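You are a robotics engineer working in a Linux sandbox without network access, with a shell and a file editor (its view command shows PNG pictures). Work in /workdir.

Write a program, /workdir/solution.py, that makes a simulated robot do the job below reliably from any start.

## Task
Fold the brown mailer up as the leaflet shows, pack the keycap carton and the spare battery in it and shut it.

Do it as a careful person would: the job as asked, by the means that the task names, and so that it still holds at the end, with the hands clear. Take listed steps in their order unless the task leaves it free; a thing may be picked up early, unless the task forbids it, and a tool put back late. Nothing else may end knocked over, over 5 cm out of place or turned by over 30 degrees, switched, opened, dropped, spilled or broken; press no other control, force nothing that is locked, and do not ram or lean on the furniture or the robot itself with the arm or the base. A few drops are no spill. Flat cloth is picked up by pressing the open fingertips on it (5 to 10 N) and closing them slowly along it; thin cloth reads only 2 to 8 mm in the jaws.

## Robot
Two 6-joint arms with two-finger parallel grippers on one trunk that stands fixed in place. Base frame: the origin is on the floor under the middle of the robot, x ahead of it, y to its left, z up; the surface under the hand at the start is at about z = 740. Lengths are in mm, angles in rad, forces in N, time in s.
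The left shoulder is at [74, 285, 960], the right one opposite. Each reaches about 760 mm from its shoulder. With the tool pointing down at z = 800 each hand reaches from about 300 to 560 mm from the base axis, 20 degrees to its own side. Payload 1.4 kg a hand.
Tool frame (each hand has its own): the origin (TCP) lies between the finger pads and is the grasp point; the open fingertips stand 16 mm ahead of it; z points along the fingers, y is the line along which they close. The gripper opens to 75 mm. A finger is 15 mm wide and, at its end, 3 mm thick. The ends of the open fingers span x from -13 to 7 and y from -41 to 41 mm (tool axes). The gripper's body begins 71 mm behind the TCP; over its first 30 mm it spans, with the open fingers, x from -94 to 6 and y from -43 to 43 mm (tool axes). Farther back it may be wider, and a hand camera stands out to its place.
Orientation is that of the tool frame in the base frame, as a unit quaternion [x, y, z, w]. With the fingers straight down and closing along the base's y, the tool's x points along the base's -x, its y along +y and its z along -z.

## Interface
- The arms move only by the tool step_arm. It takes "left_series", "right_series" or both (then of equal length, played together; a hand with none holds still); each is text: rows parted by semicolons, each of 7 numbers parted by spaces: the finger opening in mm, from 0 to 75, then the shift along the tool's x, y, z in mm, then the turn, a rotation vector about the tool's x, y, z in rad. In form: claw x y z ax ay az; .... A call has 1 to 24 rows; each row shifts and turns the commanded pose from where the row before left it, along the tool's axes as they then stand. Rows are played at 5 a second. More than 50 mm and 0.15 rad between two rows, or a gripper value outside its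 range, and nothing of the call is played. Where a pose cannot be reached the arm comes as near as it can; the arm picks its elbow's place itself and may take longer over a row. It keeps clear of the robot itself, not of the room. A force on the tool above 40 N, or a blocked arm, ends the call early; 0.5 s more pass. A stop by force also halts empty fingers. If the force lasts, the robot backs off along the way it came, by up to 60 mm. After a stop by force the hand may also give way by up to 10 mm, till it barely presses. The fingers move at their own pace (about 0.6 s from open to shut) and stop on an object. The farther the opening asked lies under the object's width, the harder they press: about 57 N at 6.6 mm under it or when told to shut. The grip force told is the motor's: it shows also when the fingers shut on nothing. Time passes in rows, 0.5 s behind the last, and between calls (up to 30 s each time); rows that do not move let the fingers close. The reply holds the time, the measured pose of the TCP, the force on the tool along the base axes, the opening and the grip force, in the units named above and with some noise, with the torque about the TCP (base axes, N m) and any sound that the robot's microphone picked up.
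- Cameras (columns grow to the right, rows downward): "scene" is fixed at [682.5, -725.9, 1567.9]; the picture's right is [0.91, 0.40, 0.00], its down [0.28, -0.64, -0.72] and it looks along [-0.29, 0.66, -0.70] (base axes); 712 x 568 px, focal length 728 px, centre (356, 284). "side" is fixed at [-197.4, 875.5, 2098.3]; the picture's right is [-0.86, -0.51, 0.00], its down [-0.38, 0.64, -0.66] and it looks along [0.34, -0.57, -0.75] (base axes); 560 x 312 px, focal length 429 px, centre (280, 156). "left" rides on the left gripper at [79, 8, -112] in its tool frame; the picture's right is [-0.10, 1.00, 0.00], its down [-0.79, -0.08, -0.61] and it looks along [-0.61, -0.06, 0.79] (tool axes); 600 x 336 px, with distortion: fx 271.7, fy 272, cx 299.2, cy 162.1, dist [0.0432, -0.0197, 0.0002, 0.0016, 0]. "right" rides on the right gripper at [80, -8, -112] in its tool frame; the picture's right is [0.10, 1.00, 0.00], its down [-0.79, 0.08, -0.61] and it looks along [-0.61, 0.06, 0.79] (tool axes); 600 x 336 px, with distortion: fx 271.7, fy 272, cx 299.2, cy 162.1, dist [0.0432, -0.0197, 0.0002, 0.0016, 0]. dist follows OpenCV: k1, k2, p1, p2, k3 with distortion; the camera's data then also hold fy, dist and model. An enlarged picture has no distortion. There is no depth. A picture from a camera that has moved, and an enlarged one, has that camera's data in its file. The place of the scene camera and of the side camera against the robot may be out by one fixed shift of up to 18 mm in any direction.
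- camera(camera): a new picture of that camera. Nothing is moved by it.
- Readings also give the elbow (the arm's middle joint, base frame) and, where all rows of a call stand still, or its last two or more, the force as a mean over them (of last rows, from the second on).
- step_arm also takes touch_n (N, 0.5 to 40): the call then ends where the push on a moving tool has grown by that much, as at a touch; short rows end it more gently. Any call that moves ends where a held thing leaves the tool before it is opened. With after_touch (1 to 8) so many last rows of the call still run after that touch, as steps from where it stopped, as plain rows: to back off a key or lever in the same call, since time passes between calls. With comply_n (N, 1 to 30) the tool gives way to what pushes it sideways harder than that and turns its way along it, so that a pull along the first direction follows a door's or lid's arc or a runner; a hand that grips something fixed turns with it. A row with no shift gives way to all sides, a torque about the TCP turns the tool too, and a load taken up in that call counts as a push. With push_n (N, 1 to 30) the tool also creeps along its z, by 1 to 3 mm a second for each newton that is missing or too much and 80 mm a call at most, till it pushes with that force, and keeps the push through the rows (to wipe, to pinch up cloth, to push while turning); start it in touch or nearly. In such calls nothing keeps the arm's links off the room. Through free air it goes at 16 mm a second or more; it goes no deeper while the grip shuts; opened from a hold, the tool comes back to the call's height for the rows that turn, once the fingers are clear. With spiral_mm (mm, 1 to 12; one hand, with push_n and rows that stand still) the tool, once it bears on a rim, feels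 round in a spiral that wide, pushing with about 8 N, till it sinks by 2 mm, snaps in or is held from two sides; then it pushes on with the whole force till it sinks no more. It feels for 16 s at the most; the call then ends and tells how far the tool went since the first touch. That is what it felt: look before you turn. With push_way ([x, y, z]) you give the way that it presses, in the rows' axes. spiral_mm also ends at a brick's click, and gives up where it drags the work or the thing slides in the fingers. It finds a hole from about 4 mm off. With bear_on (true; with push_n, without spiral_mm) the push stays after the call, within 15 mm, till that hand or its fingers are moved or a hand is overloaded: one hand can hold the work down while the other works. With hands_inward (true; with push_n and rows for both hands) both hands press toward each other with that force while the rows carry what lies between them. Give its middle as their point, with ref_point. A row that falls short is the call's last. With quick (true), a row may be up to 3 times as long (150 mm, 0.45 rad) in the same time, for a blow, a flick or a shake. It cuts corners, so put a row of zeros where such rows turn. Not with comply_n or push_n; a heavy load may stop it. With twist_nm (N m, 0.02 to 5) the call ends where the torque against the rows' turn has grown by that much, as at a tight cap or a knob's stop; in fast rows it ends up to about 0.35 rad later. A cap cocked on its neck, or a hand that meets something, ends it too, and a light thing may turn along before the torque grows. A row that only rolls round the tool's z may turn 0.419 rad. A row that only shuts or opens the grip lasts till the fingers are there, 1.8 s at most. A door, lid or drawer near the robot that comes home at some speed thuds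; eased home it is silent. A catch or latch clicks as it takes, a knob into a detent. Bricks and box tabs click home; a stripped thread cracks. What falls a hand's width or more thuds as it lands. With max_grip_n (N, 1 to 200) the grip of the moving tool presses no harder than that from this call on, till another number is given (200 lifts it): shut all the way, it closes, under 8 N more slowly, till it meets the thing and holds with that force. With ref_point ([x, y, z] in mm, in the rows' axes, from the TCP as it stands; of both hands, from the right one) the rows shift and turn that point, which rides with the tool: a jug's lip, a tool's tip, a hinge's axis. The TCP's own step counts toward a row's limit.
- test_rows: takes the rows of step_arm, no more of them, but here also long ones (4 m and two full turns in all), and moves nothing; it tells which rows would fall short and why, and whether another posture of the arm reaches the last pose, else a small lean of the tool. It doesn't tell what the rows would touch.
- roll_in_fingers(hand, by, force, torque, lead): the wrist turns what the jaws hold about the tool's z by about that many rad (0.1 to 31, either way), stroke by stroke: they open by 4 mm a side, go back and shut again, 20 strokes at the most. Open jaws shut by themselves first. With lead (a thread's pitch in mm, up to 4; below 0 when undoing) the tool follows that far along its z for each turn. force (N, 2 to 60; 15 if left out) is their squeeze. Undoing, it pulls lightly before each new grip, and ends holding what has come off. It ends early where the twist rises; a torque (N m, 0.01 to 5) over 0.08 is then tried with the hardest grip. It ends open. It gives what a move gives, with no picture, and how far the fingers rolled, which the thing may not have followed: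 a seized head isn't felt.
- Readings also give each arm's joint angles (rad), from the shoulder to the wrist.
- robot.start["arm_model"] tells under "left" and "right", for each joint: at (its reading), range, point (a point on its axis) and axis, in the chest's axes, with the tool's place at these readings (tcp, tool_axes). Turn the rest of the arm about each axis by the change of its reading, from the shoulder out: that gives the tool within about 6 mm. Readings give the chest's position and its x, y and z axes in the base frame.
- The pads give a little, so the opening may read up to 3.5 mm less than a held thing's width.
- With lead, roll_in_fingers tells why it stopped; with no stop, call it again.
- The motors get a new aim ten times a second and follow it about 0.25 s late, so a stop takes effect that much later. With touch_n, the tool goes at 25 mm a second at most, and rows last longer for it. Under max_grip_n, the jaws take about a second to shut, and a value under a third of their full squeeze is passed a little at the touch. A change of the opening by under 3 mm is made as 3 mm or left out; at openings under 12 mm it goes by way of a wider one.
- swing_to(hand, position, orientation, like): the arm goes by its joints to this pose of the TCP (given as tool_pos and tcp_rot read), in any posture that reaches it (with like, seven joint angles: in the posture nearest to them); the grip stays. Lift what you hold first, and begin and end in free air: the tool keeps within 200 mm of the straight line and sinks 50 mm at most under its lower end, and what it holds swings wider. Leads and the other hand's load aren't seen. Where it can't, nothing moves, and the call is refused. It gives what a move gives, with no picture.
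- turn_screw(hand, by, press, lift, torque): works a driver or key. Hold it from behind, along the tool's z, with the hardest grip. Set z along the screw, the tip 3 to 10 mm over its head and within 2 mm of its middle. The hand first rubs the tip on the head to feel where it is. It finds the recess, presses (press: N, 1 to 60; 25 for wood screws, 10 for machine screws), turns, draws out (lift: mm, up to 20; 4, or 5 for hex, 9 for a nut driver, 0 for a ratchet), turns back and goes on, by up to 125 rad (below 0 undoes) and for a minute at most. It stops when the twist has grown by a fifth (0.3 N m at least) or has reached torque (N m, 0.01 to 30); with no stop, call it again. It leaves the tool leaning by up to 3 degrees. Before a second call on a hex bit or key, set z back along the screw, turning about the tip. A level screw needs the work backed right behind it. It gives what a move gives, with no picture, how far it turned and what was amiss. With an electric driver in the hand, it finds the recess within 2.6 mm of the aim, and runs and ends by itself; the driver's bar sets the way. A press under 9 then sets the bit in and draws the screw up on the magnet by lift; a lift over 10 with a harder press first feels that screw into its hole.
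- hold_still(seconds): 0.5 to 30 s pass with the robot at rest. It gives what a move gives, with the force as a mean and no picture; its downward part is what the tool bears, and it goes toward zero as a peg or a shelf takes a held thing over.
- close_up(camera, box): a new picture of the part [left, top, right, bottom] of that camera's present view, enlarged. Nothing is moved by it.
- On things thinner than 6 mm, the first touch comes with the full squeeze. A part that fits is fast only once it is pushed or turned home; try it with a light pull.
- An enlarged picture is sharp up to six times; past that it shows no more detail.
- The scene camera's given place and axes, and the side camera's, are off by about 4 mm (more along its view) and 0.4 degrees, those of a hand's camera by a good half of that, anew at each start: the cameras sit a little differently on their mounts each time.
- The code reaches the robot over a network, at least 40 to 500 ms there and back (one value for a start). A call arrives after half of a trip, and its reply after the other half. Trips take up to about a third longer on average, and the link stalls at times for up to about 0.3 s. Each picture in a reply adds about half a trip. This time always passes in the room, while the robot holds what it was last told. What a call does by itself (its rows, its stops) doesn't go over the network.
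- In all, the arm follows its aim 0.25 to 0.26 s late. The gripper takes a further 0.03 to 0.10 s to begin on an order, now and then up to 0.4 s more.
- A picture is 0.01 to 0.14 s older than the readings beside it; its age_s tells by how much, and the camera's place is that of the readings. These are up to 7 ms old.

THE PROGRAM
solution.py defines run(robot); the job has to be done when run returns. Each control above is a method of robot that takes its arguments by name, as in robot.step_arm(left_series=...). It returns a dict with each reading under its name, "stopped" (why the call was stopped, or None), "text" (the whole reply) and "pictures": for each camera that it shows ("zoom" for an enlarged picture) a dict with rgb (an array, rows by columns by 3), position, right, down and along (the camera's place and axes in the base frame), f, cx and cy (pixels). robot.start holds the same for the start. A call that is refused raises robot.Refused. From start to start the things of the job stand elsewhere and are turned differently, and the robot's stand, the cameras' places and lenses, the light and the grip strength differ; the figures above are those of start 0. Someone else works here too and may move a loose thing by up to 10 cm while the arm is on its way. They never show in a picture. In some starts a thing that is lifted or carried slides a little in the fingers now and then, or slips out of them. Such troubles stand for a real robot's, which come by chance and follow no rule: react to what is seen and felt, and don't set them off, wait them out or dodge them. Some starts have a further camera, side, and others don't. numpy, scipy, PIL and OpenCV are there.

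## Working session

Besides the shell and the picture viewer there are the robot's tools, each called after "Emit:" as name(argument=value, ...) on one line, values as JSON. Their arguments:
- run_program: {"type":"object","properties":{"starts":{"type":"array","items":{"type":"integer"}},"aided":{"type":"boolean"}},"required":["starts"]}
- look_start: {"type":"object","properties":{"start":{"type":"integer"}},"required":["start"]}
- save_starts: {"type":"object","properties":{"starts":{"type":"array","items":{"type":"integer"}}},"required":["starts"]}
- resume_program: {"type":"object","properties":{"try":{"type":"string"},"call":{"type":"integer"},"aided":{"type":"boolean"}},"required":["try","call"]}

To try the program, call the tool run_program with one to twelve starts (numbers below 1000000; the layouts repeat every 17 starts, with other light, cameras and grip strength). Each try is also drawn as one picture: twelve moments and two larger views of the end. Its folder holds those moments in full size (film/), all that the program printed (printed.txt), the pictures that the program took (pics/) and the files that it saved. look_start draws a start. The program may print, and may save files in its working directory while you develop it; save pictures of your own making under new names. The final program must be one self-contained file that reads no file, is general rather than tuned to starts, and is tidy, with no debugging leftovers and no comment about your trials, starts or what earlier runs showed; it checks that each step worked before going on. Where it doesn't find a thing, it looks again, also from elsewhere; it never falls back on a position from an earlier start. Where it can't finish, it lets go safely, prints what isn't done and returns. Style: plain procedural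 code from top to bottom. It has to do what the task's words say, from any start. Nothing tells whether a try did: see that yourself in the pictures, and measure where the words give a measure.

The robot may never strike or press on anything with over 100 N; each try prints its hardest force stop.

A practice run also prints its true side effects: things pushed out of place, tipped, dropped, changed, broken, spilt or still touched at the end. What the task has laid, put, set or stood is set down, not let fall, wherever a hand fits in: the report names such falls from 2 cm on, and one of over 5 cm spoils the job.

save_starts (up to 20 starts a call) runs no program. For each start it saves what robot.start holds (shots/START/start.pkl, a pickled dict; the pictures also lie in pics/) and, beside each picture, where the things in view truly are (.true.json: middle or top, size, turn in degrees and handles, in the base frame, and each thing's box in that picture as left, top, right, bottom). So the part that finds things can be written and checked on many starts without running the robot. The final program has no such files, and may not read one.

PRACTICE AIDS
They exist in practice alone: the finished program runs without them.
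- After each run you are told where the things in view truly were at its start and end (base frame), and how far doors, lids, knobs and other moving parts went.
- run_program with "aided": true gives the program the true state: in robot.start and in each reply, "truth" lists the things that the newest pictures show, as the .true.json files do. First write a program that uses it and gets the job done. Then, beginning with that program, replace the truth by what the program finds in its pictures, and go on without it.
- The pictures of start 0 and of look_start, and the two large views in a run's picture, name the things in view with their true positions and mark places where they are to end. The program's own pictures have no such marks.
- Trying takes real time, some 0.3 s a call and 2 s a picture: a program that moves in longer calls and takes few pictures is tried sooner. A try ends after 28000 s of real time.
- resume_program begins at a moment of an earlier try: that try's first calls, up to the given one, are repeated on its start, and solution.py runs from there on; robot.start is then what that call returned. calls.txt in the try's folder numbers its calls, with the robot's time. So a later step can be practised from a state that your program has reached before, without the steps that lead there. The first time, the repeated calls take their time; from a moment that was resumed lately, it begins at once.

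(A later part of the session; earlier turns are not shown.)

```bash
cd /workdir; for k in 7 12; do echo "#### $k"; grep -n "handle battery pack" runs/082_start$k/log.txt | head -1; sed -n '/handle battery pack/,$p' runs/082_start$k/log.txt | grep -v lower_lid | cut -c1-170 | head -40; done; echo '#### 10'; cut -c1-220 runs/082_start10/log.txt
```

```text
#### 7
51:== handle battery pack #279 t627
== handle battery pack #279 t627
  item25 #281 locate:1296 battery [403.4 402.6  18. ] clar 0.76 err [ 0.8 -0.7  1.2] z 9 tilt 0 
  item26 #290 pack:1403 battery [383.3  42.8  -2. ] clar 0.71 err [ 3.7 -1.4 -1.8] z 87 tilt 9 
  item27 #296 pack:1410 battery [380.9  42.9   0. ] clar 0.39 err [ 0.3 -1.4  0.2] z 12 tilt 0 
 look28 #301 t665 handle:1364 sh0.73 0.5s box [380  -3 -91] moved [0 0 0] err [ 1.  -0.3  0.1] Ltop=87(+3) 
== handle carton pack #301 t665
  item29 #303 locate:1296 carton [ 359.3 -410.    -1. ] clar 0.83 err [1.7 1.7 1.2] z 8 tilt 0 
  item30 #311 pack:1403 carton [373.5 -28.1  89. ] clar 0.67 err [-0.   2.6  0.2] z 85 tilt 1 
  item31 #320 pack:1410 carton [379.1 -26.9  88. ] clar 0.64 err [ 0.6  2.8 -0.8] z 11 tilt 0 
   lag [-1.  0.  0.] [-2. -3. -3.]
 look32 #325 t705 handle:1364 sh0.75 0.4s box [380  -3 -91] moved [0 0 0] err [ 1.1 -0.2  0.1] Ltop=87(+3) 
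== achieve fold the lid's wing R #325 t705
 look33 #337 t735 achieve:1607 sh0.75 1.0s box [380  -3 -91] moved [0 0 0] err [ 1.2 -0.3  0.1] Ltop=87(+3) Rwing=90 
== achieve fold the lid's wing L #337 t735
 look34 #349 t765 achieve:1607 sh0.75 1.0s box [380  -3 -91] moved [0 0 0] err [ 0.3 -0.2  0.1] Ltop=87(+3) Lwing=88 
== achieve shut the lid L #349 t765
   #354 right hand out of reach, approached as far as the arm can: row 6 (row 6: the arm would meet the other arm; short by 8.0 mm and 0.0 rad)
shut the lid: out of reach
   anchored [-31.  13. -14.] [2. 2. 8.] -> [-5. -0. -7.] [3. 1. 8.]
 look35 #362 t796 achieve:1607 sh0.72 1.1s box [366  -4 -89] moved [-13  -1   3] err [ 1.9  1.2 -0.3] Ltop=87(+3) Rwing=86 
   #367 right hand out of reach, approached as far as the arm can: row 5 (row 5: the arm would meet the other arm; short by 4.0 mm and 0.0 rad)
shut the lid: out of reach
   anchored [-30.  16. -14.] [3. 1. 6.] -> [-6.  1. -8.] [4. 0. 7.]
 look36 #375 t826 achieve:1607 sh0.71 1.1s box [360  -3 -90] moved [-6  1 -1] err [ 0.6 -0.1  0.3] Ltop=87(+3) 
   #404 stopped in row 2 (right hand): the held thing left the tool; the commanded pose is now the measured one
   #407 stopped in row 2 (right hand): the held thing left the tool; the commanded pose is now the measured one
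   anchored [ 0. -0. -0.] [-1. -2. -2.] -> [ 1. -0. -0.] [-0. -2. -1.]
 look48 #424 t922 achieve:1607 sh0.51 1.0s box [341  -1 -95] moved [-17   0  -5] err [1.2 0.1 0. ] Ltop=87(+3) 
The mailer is folded, packed and shut.
  peek49 #427 end box [ 0 -1] -0 | H -114 -12 145 (0 -0 0) W 117 6 144 (-0.2 -0.2 0.4) g0 lag 2 -0 -1
done t922 calls 427 real 949
#### 12
47:== handle battery pack #253 t527
== handle battery pack #253 t527
  item22 #255 locate:1296 battery [502.  342.7  18. ] clar 0.69 err [ 1.2 -1.4 -0.2] z 9 tilt 0 
  item23 #265 pack:1403 battery [367.3  41.1  -3. ] clar 0.46 err [-5.4 -5.  -4.2] z 75 tilt 10 
  item24 #277 pack:1410 battery [391.4  48.8  -1. ] clar 0.63 err [-1.3 -1.3 -0.2] z 9 tilt 0 
   lag [1. 2. 1.] [-5.  2. -1.]
 look25 #282 t564 handle:1364 sh0.50 1.9s box [386 -63 -88] moved [ 10 -58   2] err [ 1.3 -0.2 -0.5] Ltop=87(+3) front=89 
  item26 #284 locate:1296 battery [393.4  48.8 178. ] clar 0.70 err [ 0.7 -1.3 -1.2] z 9 tilt 0 
moving the battery: the battery is not in the fingers
 look27 #298 t611 handle:1364 sh0.46 0.5s box [382 -58 -92] moved [-4  5 -4] err [-0.  -1.1 -0.1] Linner=93(-3) Ltop=87(+3) 
  item28 #300 locate:1296 battery [393.4  50.1  -2. ] clar 0.68 err [ 1.7 -2.  -0.2] z 9 tilt 0 
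  item29 #302 locate:1296 battery [392.7  50.8  -2. ] clar 0.69 err [ 1.  -1.3 -0.2] z 9 tilt 0 
moving the battery: the battery is not in the fingers
 look30 #315 t657 handle:1364 sh0.48 0.4s box [382 -54 -92] moved [0 4 0] err [ 0.1 -0.7 -0.4] Ltop=87(+3) 
  item31 #317 locate:1296 battery [393.4  54.8  -3. ] clar 0.68 err [ 1.7 -1.3 -1.2] z 9 tilt 0 
  item32 #319 locate:1296 battery [393.4  54.8  -2. ] clar 0.68 err [ 1.7 -1.3 -0.2] z 9 tilt 0 
moving the battery: the battery is not in the fingers
 look33 #333 t704 handle:1364 sh0.46 0.4s box [383 -50 -92] moved [1 4 0] err [-0.2 -0.7 -0.2] Ltop=86(+4) 
  item34 #335 locate:1296 battery [394.1  58.1  -2. ] clar 0.69 err [ 1.4 -2.  -0.2] z 9 tilt 0 
  item35 #337 locate:1296 battery [394.1  58.1  -2. ] clar 0.67 err [ 1.4 -2.  -0.2] z 9 tilt 0 
moving the battery: the battery is not in the fingers
 look36 #349 t750 handle:1364 sh0.48 0.4s box [383 -45 -92] moved [0 5 0] err [-0.  -0.7 -0.5] Linner=93(-3) Ltop=86(+4) 
  item37 #351 locate:1296 battery [394.1  62.8  -2. ] clar 0.67 err [ 1.4 -2.3 -0.2] z 9 tilt 0 
  item38 #353 locate:1296 battery [394.8  63.5  -3. ] clar 0.69 err [ 2.1 -1.6 -1.2] z 9 tilt 0 
moving the battery: the battery is not in the fingers
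   lag [1. 2. 0.] [-6. -0.  0.]
 look39 #366 t795 handle:1364 sh0.47 0.4s box [382 -38 -93] moved [-1  7  0] err [ 1.2  0.1 -0. ] Linner=93(-3) Ltop=86(+4) 
  item40 #368 locate:1296 battery [395.5  68.8  -3. ] clar 0.69 err [ 1.8 -2.3 -0.2] z 9 tilt 0 
  item41 #370 locate:1296 battery [395.5  69.5  -3. ] clar 0.69 err [ 1.8 -1.6 -0.2] z 9 tilt 0 
moving the battery: the battery is not in the fingers
 look42 #383 t841 handle:1364 sh0.47 0.4s box [382 -34 -93] moved [0 4 0] err [ 0.2 -0.7 -0.4] Linner=93(-3) Ltop=86(+4) 
  item43 #385 locate:1296 battery [395.5  73.5  -3. ] clar 0.69 err [ 0.8 -1.6 -0.2] z 9 tilt 0 
  item44 #387 locate:1296 battery [396.2  73.5  -4. ] clar 0.67 err [ 1.5 -1.6 -1.2] z 9 tilt 0 
moving the battery: the battery is not in the fingers
 look45 #399 t886 handle:1364 sh0.47 0.4s box [382 -30 -94] moved [ 0  4 -1] err [ 0.  -0.7 -0.6] Linner=93(-3) Ltop=86(+4) 
  item46 #401 locate:1296 battery [396.9  77.5  -5. ] clar 0.70 err [ 1.2 -1.6 -1.2] z 9 tilt 0 
  item47 #403 locate:1296 battery [396.9  78.2  -5. ] clar 0.67 err [ 1.2 -0.9 -1.2] z 9 tilt 0 
moving the battery: the battery is not in the fingers
   lag [ 2.  3. -3.] [-3.  4. -0.]
 look48 #416 t932 handle:1364 sh0.47 0.4s box [381 -25 -95] moved [ 0  5 -1] err [ 0.7 -0.1 -0.5] Linner=93(-3) Ltop=86(+4) 
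  item49 #418 locate:1296 battery [398.2  81.5 173. ] clar 0.70 err [ 1.5 -1.6 -2.2] z 9 tilt 0 
#### 10
== survey #0 t0
 box [515.  129.3  13.4] off [-5.   0.3  0.4] joints [ 0.  -0.1 -0.2 -0.  -0.5  1.1] [-0.1 -0.2 -0.2 -0.2 -1.  -0.8] items [172.7 439.7  55. ] [553.3 -88.  154. ]
== handle battery put_aside #27 t46
== handle carton put_aside #27 t46
moving the carton: the right arm cannot reach
 look0 #34 t56 handle:1364 sh0.71 0.5s box [515 129  13] moved [0 0 0] err [ 0.   0.2 -0. ] 
moving the carton: the right arm cannot reach
Stopped: the right arm cannot reach. Not done: making room, the front and back walls, the ears, the side walls, packing, shutting the lid.
  peek1 #41 end box [0 0] +0 | H -159 20 148 (1 -0 -2) W -216 -200 148 (0.7 -0.2 -0.8) g16 lag 0 -0 0
done t65 calls 41 real 59
```

```bash
cd /workdir; cat src/a_base.py
```

```text
"""Fold the brown mailer, pack the keycap carton and the spare battery in it and shut it.

Lengths are in mm, forces in N and angles in degrees, except joint angles (rad). The mailer's frame has its origin
under the middle of its floor, X along the floor's long side and Y toward the lid. Work is described for the right
end of the mailer and mirrored for the left end: the "work" hand is the one at that end, the other one is "hold".
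"""
from contextlib import suppress

import cv2
import numpy as np
from scipy.spatial.transform import Rotation

HANDS = ("left", "right")
TABLE = 740.0
EX, EY, UP = np.eye(3)
ZERO = np.zeros(3)
TIP = np.array([0.0, 0.0, 16.0])
JOINTS = [0, 1, 3, 4, 5, 6]
STIFFNESS = np.array([80.0, 80.0, 80.0, 10.0, 10.0, 10.0])
FRICTION_LAG = np.radians([0.3, 0.67, 0.6, 0.4, 0.43, 0.36])
GEAR_PLAY = np.radians([0.15, 0.1, 0.1, 0.4, 0.2, 0.07])
GEAR_FLEX = np.radians([0.05, 0.05, 0.12, 0.3, 0.4, 0.3])
AS_DRAWN = np.zeros(6)

S = {}


class Trouble(Exception):
    """A step did not go as planned."""


# ---------------------------------------------------------------- geometry

def unit(v):
    return np.asarray(v, float) / np.linalg.norm(v)


def cos_sin(angle):
    return np.cos(np.radians(angle)), np.sin(np.radians(angle))


def heading(angle):
    return np.array([*cos_sin(angle), 0.0])


def wrap(angle, period=360):
    return (angle + period / 2) % period - period / 2


def cross(a, b):
    a, b = np.asarray(a, float), np.asarray(b, float)
    return a[..., [1, 2, 0]] * b[..., [2, 0, 1]] - a[..., [2, 0, 1]] * b[..., [1, 2, 0]]


def rot(vector):
    return cv2.Rodrigues(np.asarray(vector, float))[0]


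def turn(axis, angle):
    return rot(unit(axis) * np.radians(angle))


def rotvec(R):
    return Rotation.from_matrix(R).as_rotvec()


def frame(z, x):
    z = unit(z)
    x = unit(x - z * np.dot(x, z))
    return np.column_stack([x, cross(z, x), z])


def tilt(R, toward, angle):
    return turn(cross(UP, toward), angle) @ R


def ori(roll, lean_x=0, lean_y=0):
    """The tool pointing down with its camera toward the heading roll, then its wrist leant toward +X and +Y."""
    R = frame(-UP, heading(roll))
    lean = np.tan(np.radians([lean_x, lean_y, 0]))
    return tilt(R, lean, np.degrees(np.arctan(np.linalg.norm(lean)))) if lean.any() else R


def fingertip(R, toward, off):
    """In tool axes, the point beside the tip's middle on the side that faces toward."""
    return TIP + [0, np.sign(R[:, 1] @ toward) * off, 0]


# ---------------------------------------------------------------- arms

def load_arm(start, h):
    model, chest = start["arm_model"][h], np.array(start["chest position"])
    u, _, v = np.linalg.svd(np.array(model["tool_axes"]).T)
    limits = np.array(model["range"])[JOINTS]
    limits[2, 0] += 0.15
    return dict(at=np.array(model["at"])[JOINTS], limits=limits, points=np.array(model["point"])[JOINTS] + chest,
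                axes=[unit(model["axis"][j]) for j in JOINTS], p=np.array(model["tcp"]) + chest, R=u @ v)


def chain(h, q, foot=None):
    """The tool's pose, and a point on and the direction of each joint's axis; foot shifts and turns the whole arm."""
    arm, foot = S["arm"][h], S["x"][SLOT[h]:SLOT[h] + 6] if foot is None else foot
    R, points, axes = rot(np.radians(foot[3:])), [], []
    t = foot[:3] + arm["points"][0] - R @ arm["points"][0]
    for point, axis, angle in zip(arm["points"], arm["axes"], q - arm["at"]):
        points.append(R @ point + t)
        axes.append(R @ axis)
        Q = rot(axis * angle)
        R, t = R @ Q, t + R @ (point - Q @ point)
    return R @ arm["p"] + t, R @ arm["R"], np.array(points), np.array(axes)


def fk(h, q, foot=None):
    return chain(h, q, foot)[:2]


def ik(h, p, R, q, rounds=40, foot=None):
    limits = S["arm"][h]["limits"]
    for _ in range(rounds):
        now_p, now_R, points, axes = chain(h, q, foot)
        miss = np.r_[p - now_p, 200 * rotvec(R @ now_R.T)]
        if np.linalg.norm(miss) < 0.02:
            break
        J = np.vstack([cross(axes, now_p - points).T, 200 * axes.T])
        step = np.linalg.solve(J.T @ J + 20 * np.eye(6), J.T @ miss)
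        q = np.clip(q + step * min(1, 0.5 / max(np.abs(step).max(), 1e-9)), limits[:, 0], limits[:, 1])
    return q, np.linalg.norm(miss)


def levers(h, q, at):
    """Joint torque (N m) for each newton at the tool point at."""
    p, R, points, axes = chain(h, q)
    return cross(axes, (p + R @ at - points) / 1000)


def call(control, **arguments):
    reply = getattr(S["robot"], control)(**arguments)
    S["read"].update(reply)
    S["clicks"] += str(reply.get("heard") or "").count("click")
    return reply


def read_pose(h):
    return np.array(S["read"][h + "_tool_pos"]), Rotation.from_quat(S["read"][h + "_tcp_rot"]).as_matrix()


def read_joints(h):
    return ik(h, *read_pose(h), np.array(S["read"][h + "_joint angles"])[JOINTS], foot=AS_DRAWN)[0]


def offsets(h):
    return np.radians(S["x"][SLOT[h] + 6:SLOT[h] + 12])


def sag(h, q):
    """How far the links give way behind their motors, under their weight and the hand's push."""
    _, R, points, axes = chain(h, q)
    middles = [(points[1] + points[2]) / 2, (points[2] + points[3]) / 2, points[3], points[4], points[5] + 30 * R[:, 2]]
    torque = -levers(h, q, TIP) @ S["push"][h]
    for last, (middle, newtons) in enumerate(zip(middles, (12, 10, 4, 4, 7)), 2):
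        torque[:last] -= (cross(axes, middle - points) @ UP)[:last] * newtons / 1000
    return GEAR_FLEX * torque + GEAR_PLAY * np.tanh(torque / 0.06 - S["slide"][h] * [3, 0, 0, 0, 0, 3])


def true_joints(h):
    q = read_joints(h)
    return q + offsets(h) + sag(h, q)


def gap(role):
    return S["read"][hand(role) + "_grip_width"]


def resync(h):
    S["slide"][h], S["trim"][h], S["push"][h] = np.zeros(6), np.zeros(6), ZERO
    S["q"][h] = S["aim"][h] = true_joints(h)
    S["sent"][h], S["command"][h] = read_joints(h), read_pose(h)


def hand(role):
    return role if role in HANDS else HANDS[(S["side"] > 0) == (role == "work")]


def work_axes():
    return S["frame"][1] * [S["side"], 1, 1]


def use_frame(pose):
    S["frame"] = np.array([pose[0], pose[1], TABLE]), turn(UP, pose[2])


def spot(p, R, grip=None, at=TIP, push=ZERO, **pace):
    """A waypoint in the base frame: the tool point at is at p and pushes on what it touches with the force push."""
    return dict(p=np.array(p, float), R=R, grip=grip, at=np.array(at, float), push=np.array(push, float), **pace)


def way(p, R, grip=None, at=TIP, push=ZERO, **pace):
    """The same in the mailer's frame, mirrored while the left end is worked on."""
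    B, mirror = work_axes(), np.array([1, S["side"], 1])
    return spot(S["frame"][0] + B @ p, B @ R * mirror, grip, at * mirror, B @ push, **pace)


def tip(h, at=TIP):
    p, R = fk(h, true_joints(h))
    return p + R @ at


def where(role, at=TIP):
    return work_axes().T @ (tip(hand(role), at) - S["frame"][0])


def pushing(role):
    """The force that the fingertips put on what they touch, from how far the soft joints give way."""
    h = hand(role)
    q = read_joints(h)
    give = (S["sent"][h] - FRICTION_LAG * S["slide"][h] - q) / FRICTION_LAG
    J = levers(h, q, TIP) / (STIFFNESS * FRICTION_LAG)[:, None]
    return work_axes().T @ np.linalg.lstsq(J, give, rcond=None)[0]


def straight(h, ways, mm):
    """Joint angles, push and grip for each row of straight lines through the waypoints."""
    track, q, push, grip = [], S["q"][h], S["push"][h], S["grip"][h]
    for w in ways:
        new_grip = grip if w["grip"] is None else w["grip"]
        at = w["at"] + EY * np.sign(w["at"][1]) * (grip - new_grip) / 2 * w.get("on_pad", False)
        p, R = fk(h, q)
        p, swing = p + R @ at, rotvec(w["R"] @ R.T)
        rows = w.get("rows") or int(np.ceil(max(
            np.linalg.norm(w["p"] - p) / w.get("mm", mm) - 0.05, np.linalg.norm(swing) / 0.11,
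            np.linalg.norm(w["push"] - push) / 4, abs(new_grip - grip) / 25, 1)))
        for t in np.arange(1, rows + 1) / rows:
            row_R, row_at = rot(swing * t) @ R, at + (w["at"] - at) * t
            q, miss = ik(h, p + (w["p"] - p) * t - row_R @ row_at, row_R, q)
            if miss > 6:
                raise Trouble("the %s arm cannot reach" % h)
            row_push = push + (w["push"] - push) * t
            track.append((q, levers(h, q, row_at) @ row_push / STIFFNESS + S["trim"][h], grip + (new_grip - grip) * t, row_push))
        push, grip = w["push"], new_grip
    return track


def send(poses, **options):
    """Plays rows of (position, axes, grip); tells why they stopped, if they did."""
    for first in range(0, len(next(iter(poses.values()))), 24):
        series = {}
        for h, rows in poses.items():
            text = []
            for p, R, grip in rows[first:first + 24]:
                old_p, old_R = S["command"][h]
                text.append("%.1f %.3f %.3f %.3f %.5f %.5f %.5f" % (grip, *old_R.T @ (p - old_p), *rotvec(old_R.T @ R)))
                S["command"][h], S["grip"][h] = (p, R), grip
            series[h + "_series"] = ";".join(text)
        try:
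            reply = call("step_arm", **series, **options)
        except S["robot"].Refused as refusal:
            return str(refusal)
        if reply["stopped"] or "out of reach" in reply["text"]:
            return reply["stopped"] or "out of reach"
    return None


def play(tracks, **options):
    """Commands the joints beyond their goals by what friction and the wanted push will take away."""
    count, poses = max(map(len, tracks.values())), {h: [] for h in tracks}
    idle = {h: [(S["q"][h], S["aim"][h] - S["q"][h], S["grip"][h], S["push"][h])] for h in HANDS}
    rows = [{h: track[min(k, len(track) - 1)] for h, track in {**idle, **tracks}.items()} for k in range(count)]
    for row in rows:
        legs = {}
        for h in tracks:
            (q, give, grip, push), limits = row[h], S["arm"][h]["limits"]
            S["slide"][h] = np.clip(S["slide"][h] + (q + give - S["aim"][h]) / 0.002, -1, 1)
            S["q"][h], S["aim"][h], S["push"][h] = q, q + give, push
            motors = q + give + FRICTION_LAG * S["slide"][h] - offsets(h) - sag(h, q)
            S["sent"][h] = np.clip(motors, limits[:, 0] + 0.01, limits[:, 1] - 0.01)
            (p0, R0), (p1, R1) = (poses[h][-1] if poses[h] else S["command"][h])[:2], fk(h, S["sent"][h], AS_DRAWN)
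            legs[h] = p0, R0, p1 - p0, rotvec(R1 @ R0.T), grip
        parts = int(np.ceil(max(max(np.linalg.norm(leg[2]) / 48, np.linalg.norm(leg[3]) / 0.145, 1) for leg in legs.values())))
        for h, (p0, R0, shift, swing, grip) in legs.items():
            poses[h] += [(p0 + shift * t, rot(swing * t) @ R0, grip) for t in np.arange(1, parts + 1) / parts]
    stop = send(poses, **options)
    if stop:
        S["adrift"] = True
        for h in HANDS:
            resync(h)
        count = np.argmin([sum(np.linalg.norm(row[h][0] - S["q"][h]) for h in HANDS) for row in rows])
    S["trail"] += rows[:count]
    if stop and "held thing" in stop and not S["carrying"]:
        play({h: [row[h] for row in rows[count:]] for h in HANDS}, **options)
    elif stop:
        raise Trouble(stop)


def back_out():
    """Both hands go back along the way they came since their last rest, without pushing."""
    rows = [{h: (S["q"][h], None, S["grip"][h]) for h in HANDS}]
    for row in S["trail"][::-1]:
        if any(abs(row[h][0] - rows[-1][h][0]).max() > 0.02 or abs(row[h][2] - rows[-1][h][2]) > 5 for h in HANDS):
            rows.append(row)
    play({h: [(row[h][0], np.zeros(6), row[h][2], ZERO) for row in rows] for h in HANDS}, max_grip_n=200)


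def move(mm=30, options={}, **ways):
    """Straight lines through the waypoints given for each hand."""
    play({hand(role): straight(hand(role), path, mm) for role, path in ways.items()}, **options)


def trim(h, gain=0.7):
    """From now on the joints are commanded farther by a part of what they have fallen short."""
    S["trim"][h] = S["trim"][h] + gain * (S["q"][h] - true_joints(h))


def settle(h, w):
    """To a waypoint in free air, making up for what the soft joints fall short; gives that extra."""
    for _ in range(3):
        p, R = fk(h, S["q"][h])
        extra = np.clip(p + R @ TIP - tip(h), -12, 12)
        move(10, **{h: [dict(w, p=w["p"] + extra)]})
        if np.linalg.norm(w["p"] - tip(h)) < 1.5:
            break
    return extra


def lift_off():
    """Each hand sets down what it still holds, opens a little and rises, as far as it will go."""
    for h in HANDS:
        S["trim"][h], R = np.zeros(6), fk(h, S["q"][h])[1]
        if S["grip"][h] == 0 and gap(h) > 30:
            with suppress(Trouble):
                move(8, **{h: [spot([*tip(h)[:2], TABLE + 5], R)]})
        p = tip(h)
        with suppress(Trouble):
            move(15, dict(max_grip_n=200), **{h: [spot(p, R, min(75, gap(h) + 8), rows=3), spot([*p[:2], max(p[2], TABLE + 140)], R)]})


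def anchor():
    """A stop leaves the commanded poses slightly unknown; this sets them anew."""
    for h in HANDS * S["adrift"]:
        p, R = S["command"][h]
        with suppress(S["robot"].Refused):
            call("swing_to", hand=h, position=p.tolist(), orientation=Rotation.from_matrix(R).as_quat().tolist(), like=S["read"][h + "_joint angles"])
    S["adrift"] = False


def posture(h, w):
    """Joint angles for a waypoint, with the elbow up, and by how much they miss it."""
    arm = S["arm"][h]
    out = w["p"] - arm["points"][0]
    guess = np.array([np.arctan2(out[1], out[0]) * arm["axes"][0][2], 0.8, 1.5, 0.7, 1.57, 0])
    return ik(h, w["p"] - w["R"] @ w["at"], w["R"], guess, 100)


def swing(**goals):
    """To one waypoint for each hand, turning the joints evenly, but without sinking on the way."""
    tracks = {}
    for role, w in goals.items():
        h = hand(role)
        q, miss = posture(h, w)
        if miss > 6:
            raise Trouble("the %s arm cannot reach" % h)
        along = np.linspace(S["q"][h], q, 9)
        poses = [fk(h, a) for a in along]
        length = max(max(np.linalg.norm(a[0] - b[0]) / 40, np.linalg.norm(rotvec(a[1].T @ b[1])) / 0.125) for a, b in zip(poses, poses[1:]))
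        grip = S["grip"][h] if w["grip"] is None else w["grip"]
        tracks[h] = []
        for t in np.linspace(0, 1, int(8 * length) + 2)[1:]:
            between = S["q"][h] + (q - S["q"][h]) * t
            p, R = fk(h, between)
            p[2] = max(p[2], poses[0][0][2] * (1 - t) + poses[-1][0][2] * t)
            tracks[h].append((ik(h, p, R, between)[0], np.zeros(6), grip, ZERO))
    play(tracks)


def wait(seconds):
    call("hold_still", seconds=seconds)
```

```bash
cd /workdir; cat src/g_pack.py src/i_run.py
```

```text
# ---------------------------------------------------------------- packing

PACKER = {"battery": "left", "carton": "right"}
PACKING = {"battery": ori(-90, -10, -22), "carton": ori(0)}


def in_mailer(name):
    """The thing's middle, how far it reaches from there along X and Y, and its yaw, in the mailer's frame."""
    pose = S["x"][BOX:BOX + 3]
    yaw = S[name][2] - pose[2]
    return carry(np.r_[S[name][:2], 0], pose, ZERO)[:2], abs(turn(UP, yaw))[:2, :2] @ ITEMS[name][:2] / 2, yaw


def inside(name):
    return bool(S["locked"]) and (abs(in_mailer(name)[0]) < [85, 54]).all()


def from_above(name):
    """The tool's axes for a grasp across the thing; the battery is taken with a lean that later clears the lid."""
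    h, pose, options = PACKER[name], S[name], []
    if inside(name):
        return turn(UP, wrap(in_mailer(name)[2] - 90 * (name == "battery"), 180)) @ way(ZERO, PACKING[name])["R"]
    for end in (heading(pose[2]), -heading(pose[2])):
        R = tilt(frame(-UP, end), end, 22 * (name == "battery"))
        q, miss = posture(h, spot([*pose[:2], TABLE], R))
        options.append((abs(q[5]) + miss + max(0, 230 - pose[0] - 150 * end[0]) / 30, R))
    return min(options, key=lambda option: option[0])[1]


def look_around(name):
    """Looks for a thing over its hand's half of the table."""
    h, views = PACKER[name], []
    out = 1 if h == "left" else -1
    for x, y, roll in ((330, 260, 90), (330, 380, 90), (300, 300, 180), (420, 260, 0), (330, 200, -60)):
        swing(**{h: spot([x, y * out, TABLE + 200], ori(roll * out), 0)})
        views += [photograph(h), make_view(call("camera", camera="scene")["pictures"]["scene"], "scene")]
        pose = find_item(views, name)
        if pose is not None:
            return pose
    raise Trouble("the %s is nowhere to be seen" % name)


def locate(name):
    """Brings the open hand over the thing and measures where it lies now; gives the tool's axes."""
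    h = PACKER[name]
    for _ in range(4):
        R, believed, base = from_above(name), S[name], 3 * inside(name)
        swing(work=spot([*believed[:2], TABLE] + R @ [15, 0, -90], R, 75), hold=way([-210, -20, 145], ori(195, -20, -5)))
        views = [photograph(h)]
        pose, clarity = fit_item(views, name, believed, base)
        if clarity < 0.45:
            pose = find_item(views, name, base)
        S[name] = look_around(name) if pose is None else pose
        if clarity >= 0.45 and np.linalg.norm(pose[:2] - believed[:2]) < 15 and abs(wrap(pose[2] - believed[2], 180)) < 15:
            return from_above(name)
    raise Trouble("the %s does not show clearly" % name)


def held(name):
    return abs(gap(PACKER[name]) + 1 - ITEMS[name][1]) < 4


def check_held(name):
    if not held(name):
        raise Trouble("the %s is not in the fingers" % name)


def pick_up(name):
    """Gives the height of the fingertips over the thing's underside."""
    h, R = PACKER[name], locate(name)
    z, place = 5 + 6.5 * abs(R[2, 0]), np.r_[S[name][:2], TABLE + 3 * inside(name)]
    opening = ITEMS[name][1] + (11 if inside(name) else 25)
    move(**{h: [spot(place + 75 * UP, R, opening)]})
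    floor, place = place[2], place + settle(h, spot(place + 32 * UP, R))
    move(**{h: [spot(place + z * UP, R, mm=8)]})
    if tip(h)[2] > floor + z + 6:
        raise Trouble("a finger came down on the %s" % name)
    move(options=dict(max_grip_n=20), **{h: [spot(place + z * UP, R, 0, rows=7)]})
    check_held(name)
    S["carrying"] = name
    move(**{h: [spot(place + (z + 12) * UP, R, mm=5)]})
    check_held(name)
    return z


def set_down(name, place, R, lift):
    h = PACKER[name]
    aim = place + settle(h, spot(place + 8 * UP, R))
    move(**{h: [spot(aim - UP, R, mm=4)]})
    check_held(name)
    S["carrying"], S[name] = None, np.r_[place[:2], np.degrees(np.arctan2(R[1, 1], R[0, 1])) + 90]
    move(options=dict(max_grip_n=200), **{h: [spot(aim - UP, R, ITEMS[name][1] + 6, rows=4), spot(aim + 35 * UP, R, mm=10), spot(aim + lift, R)]})


def handle(name, step, done, *arguments):
    """Moves a thing until it is seen to lie as it should; one that got away is looked for and taken again."""
    h, seen = PACKER[name], True
    S["side"] = 1 if h == "right" else -1
    for _ in range(10):
        if seen and done(name, *arguments):
            return
        try:
            if not seen:
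                locate(name)
            if not done(name, *arguments):
                step(name, *arguments)
            seen = True
            swing(work=way([150, -20, 145], ori(-15, 14, -5), 0))
            rest()
        except Trouble as trouble:
            print("moving the %s: %s" % (name, trouble))
            carried, S["carrying"], seen = S["carrying"], None, False
            if carried and held(name):
                recover()
            else:
                S[name][:2] = tip(h)[:2] if carried else S[name][:2]
                come_away()
        look()
    raise Trouble("could not put the %s in its place" % name)


def out_of_the_way(name, swept):
    return np.linalg.norm(swept[:, :2] - S[name][:2], axis=1).min() > ITEMS[name][0] / 2 + 22


def put_aside(name, swept):
    """Sets a thing down where the blank and the fingers will not come."""
    h, out = PACKER[name], 1 if PACKER[name] == "left" else -1
    places = table_grid(0, 20).reshape(-1, 3)
    clear = np.linalg.norm(places[:, None, :2] - swept[::7, :2], axis=2).min(1)
    lacking = np.maximum(ITEMS[name][0] / 2 + 55 - clear, 0) + np.maximum(80 - margin("support", places), 0)
    place = places[(np.linalg.norm(places[:, :2] - [370, 330 * out], axis=1) + 10 * lacking).argmin()]
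    z = pick_up(name)
    S[name] = np.r_[place[:2], 0]
    R = from_above(name)
    swing(**{h: spot(place + (z + 20) * UP, R)})
    set_down(name, place + z * UP, R, 100 * UP)
    locate(name)


def packed(name):
    """The thing lies clear of where the wings and the tuck come down, and the battery leaves room for the carton."""
    middle, half, _ = in_mailer(name)
    return (middle - half > [-72, -44]).all() and (middle + half < [-24 if name == "battery" else 72, 53]).all()


def pack(name):
    """The battery goes crosswise at the left end, the carton lengthwise beside it."""
    h, R, was_inside = PACKER[name], PACKING[name], inside(name)
    taken = sum(in_mailer("battery")[:2])[0]
    x, last_x, y = (48, 48, 4) if name == "battery" else ((taken + 80) / 2, taken + 49.5, 2)
    z = pick_up(name)
    if not was_inside:
        swing(work=way([190, -10, z + 20], R))
        move(work=[way([175, -10, z + 76], R), way([x, y - 4, z + 76], R)])
    check_held(name)
    seen, clarity = fit_item([photograph(h)], name, tip(h), tip(h)[2] - TABLE - z)
    along = work_axes() @ (EY if name == "battery" else EX)
    slid = along * np.clip((seen[:2] - tip(h)[:2]) @ along[:2], -20, 20) * (clarity > 0.3)
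    above, goal = way([x, y, z], R), way([last_x, y, z + 3], R)
    for height in (28, 11):
        settle(h, dict(above, p=above["p"] - slid + height * UP))
    set_down(name, goal["p"] - slid, goal["R"], work_axes() @ [0, -8, 90])
    S[name] = fit_item([photograph(h)], name, goal["p"], 3)[0]


# ---------------------------------------------------------------- the job

SURVEY = [([330, -40, 210], (0, 0, 0)), ([300, -70, 200], (-90, 0, 5)), ([130, -80, 200], (-90, 0, 0)), ([150, 0, 170], (0, 10, 0)),
          ([150, 50, 150], (45, 15, 5)), ([170, -10, 110], (0, 35, 0)), ([130, -70, 130], (-45, 20, -20)), ([110, -20, 150], (-150, 25, -5))]


def begin(robot):
    S.update(robot=robot, read=dict(robot.start), arm={h: load_arm(robot.start, h) for h in HANDS}, x=FIRST_GUESS.copy(),
             clicks=0, locked=set(), ranges={}, side=1, trail=[], carrying=None, adrift=False, q={}, aim={}, sent={}, slide={}, trim={}, push={}, command={})
    S["grip"], S["scene"] = {h: gap(h) for h in HANDS}, make_view(robot.start["pictures"]["scene"], "scene")
    for h in HANDS:
        resync(h)


def survey():
    """Finds the blank, the table and the things, and calibrates the arms and cameras on the blank's outline."""
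    for _ in range(3):
        views = []
        use_frame([370, 0, -90])
        for i, (p, lean) in enumerate(SURVEY):
            goals = {}
            for S["side"] in (-1, 1):
                goals[hand("work")] = way(p, ori(*lean), 0)
            swing(**goals)
            views += [photograph(h) for h in HANDS]
            if i in (0, 3):
                views.append(make_view(call("camera", camera="scene")["pictures"]["scene"], "scene"))
        good = views
        for _ in range(2):
            S["x"], S["doubt"] = FIRST_GUESS.copy(), np.diag(FIRST_DOUBT ** 2)
            find_blank([aim_view(view, S["x"]) for view in good][2:7])
            fit_blank(good)
            count, good = len(good), [view for view in good if share([view]) > 0.12 or agreement([view], S["x"])[1].sum() < 30]
            if len(good) == count or len(good) < 14:
                break
        for h in HANDS:
            resync(h)
        if len(good) >= 14:
            break
    else:
        raise Trouble("the flat mailer was not found")
    map_table(views)
    rest()
    for name in ITEMS:
        S[name] = find_item(views, name)
        if S[name] is None:
            S[name] = look_around(name)
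            rest()


def achieve(task, step, lacking, tries, tolerance=0):
    """Does a step until the pictures show that nothing is lacking."""
    for attempt in range(tries):
        if lacking() <= 0:
            return
        try:
            step(attempt)
            rest()
        except Trouble as trouble:
            print("%s: %s" % (task, trouble))
            recover()
        look()
    if lacking() > tolerance:
        raise Trouble("could not " + task)


def make_room():
    """Chooses where the mailer is to be folded, and takes the things out of its way."""
    S["places"] = (work_place([338, -60, -95], [(-14, 38), (-8, -16), (0, 0)]),
                   work_place([378, 0, -90], [(-85, -25), (85, -25), (-85, 25), (85, 25)]))
    swept = swept_places(S["x"][BOX:BOX + 3], S["places"])
    for name in ITEMS:
        handle(name, put_aside, out_of_the_way, swept)
    look()


def fold_front_and_back():
    slide_mailer(S["places"][0], NAMES)
    achieve("fold the front wall", raise_front, lambda: 72 - angle("front"), 4, 10)
    achieve("fold the back wall", raise_back, lambda: 72 - angle("back"), 4, 10)
    slide_mailer(S["places"][1], ["left inner", "left top", "left outer", "right inner", "right top", "right outer"])


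def fold_all_ears():
    for S["side"] in (1, -1):
        achieve("fold the ears", fold_ears, lambda: EAR_FOLDED - min(angle("front ear"), angle("back ear")), 3, 15)


def fold_side_walls():
    for S["side"] in (1, -1):
        S["clicks"] = 0
        achieve("lock the side wall", build_side, lambda: named("inner") not in S["locked"], 4)


def pack_things():
    for name in ITEMS:
        handle(name, pack, packed)


def close_mailer():
    for S["side"] in (1, -1):
        achieve("fold the lid's wing", fold_wing, lambda: WING_FOLDED - angle("wing"), 3, 4)
    achieve("shut the lid", shut_lid, lambda: max(87 - angle("lid"), 45 - angle("tuck")), 4, 2)


def run(robot):
    begin(robot)
    steps = [("finding the mailer and the things", survey), ("making room", make_room), ("the front and back walls", fold_front_and_back),
             ("the ears", fold_all_ears), ("the side walls", fold_side_walls), ("packing", pack_things), ("shutting the lid", close_mailer)]
    for done, (_, step) in enumerate(steps):
        try:
            step()
        except Trouble as trouble:
            print("Stopped: %s. Not done: %s." % (trouble, ", ".join(name for name, _ in steps[done:])))
            lift_off()
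            return
    print("The mailer is folded, packed and shut.")
```

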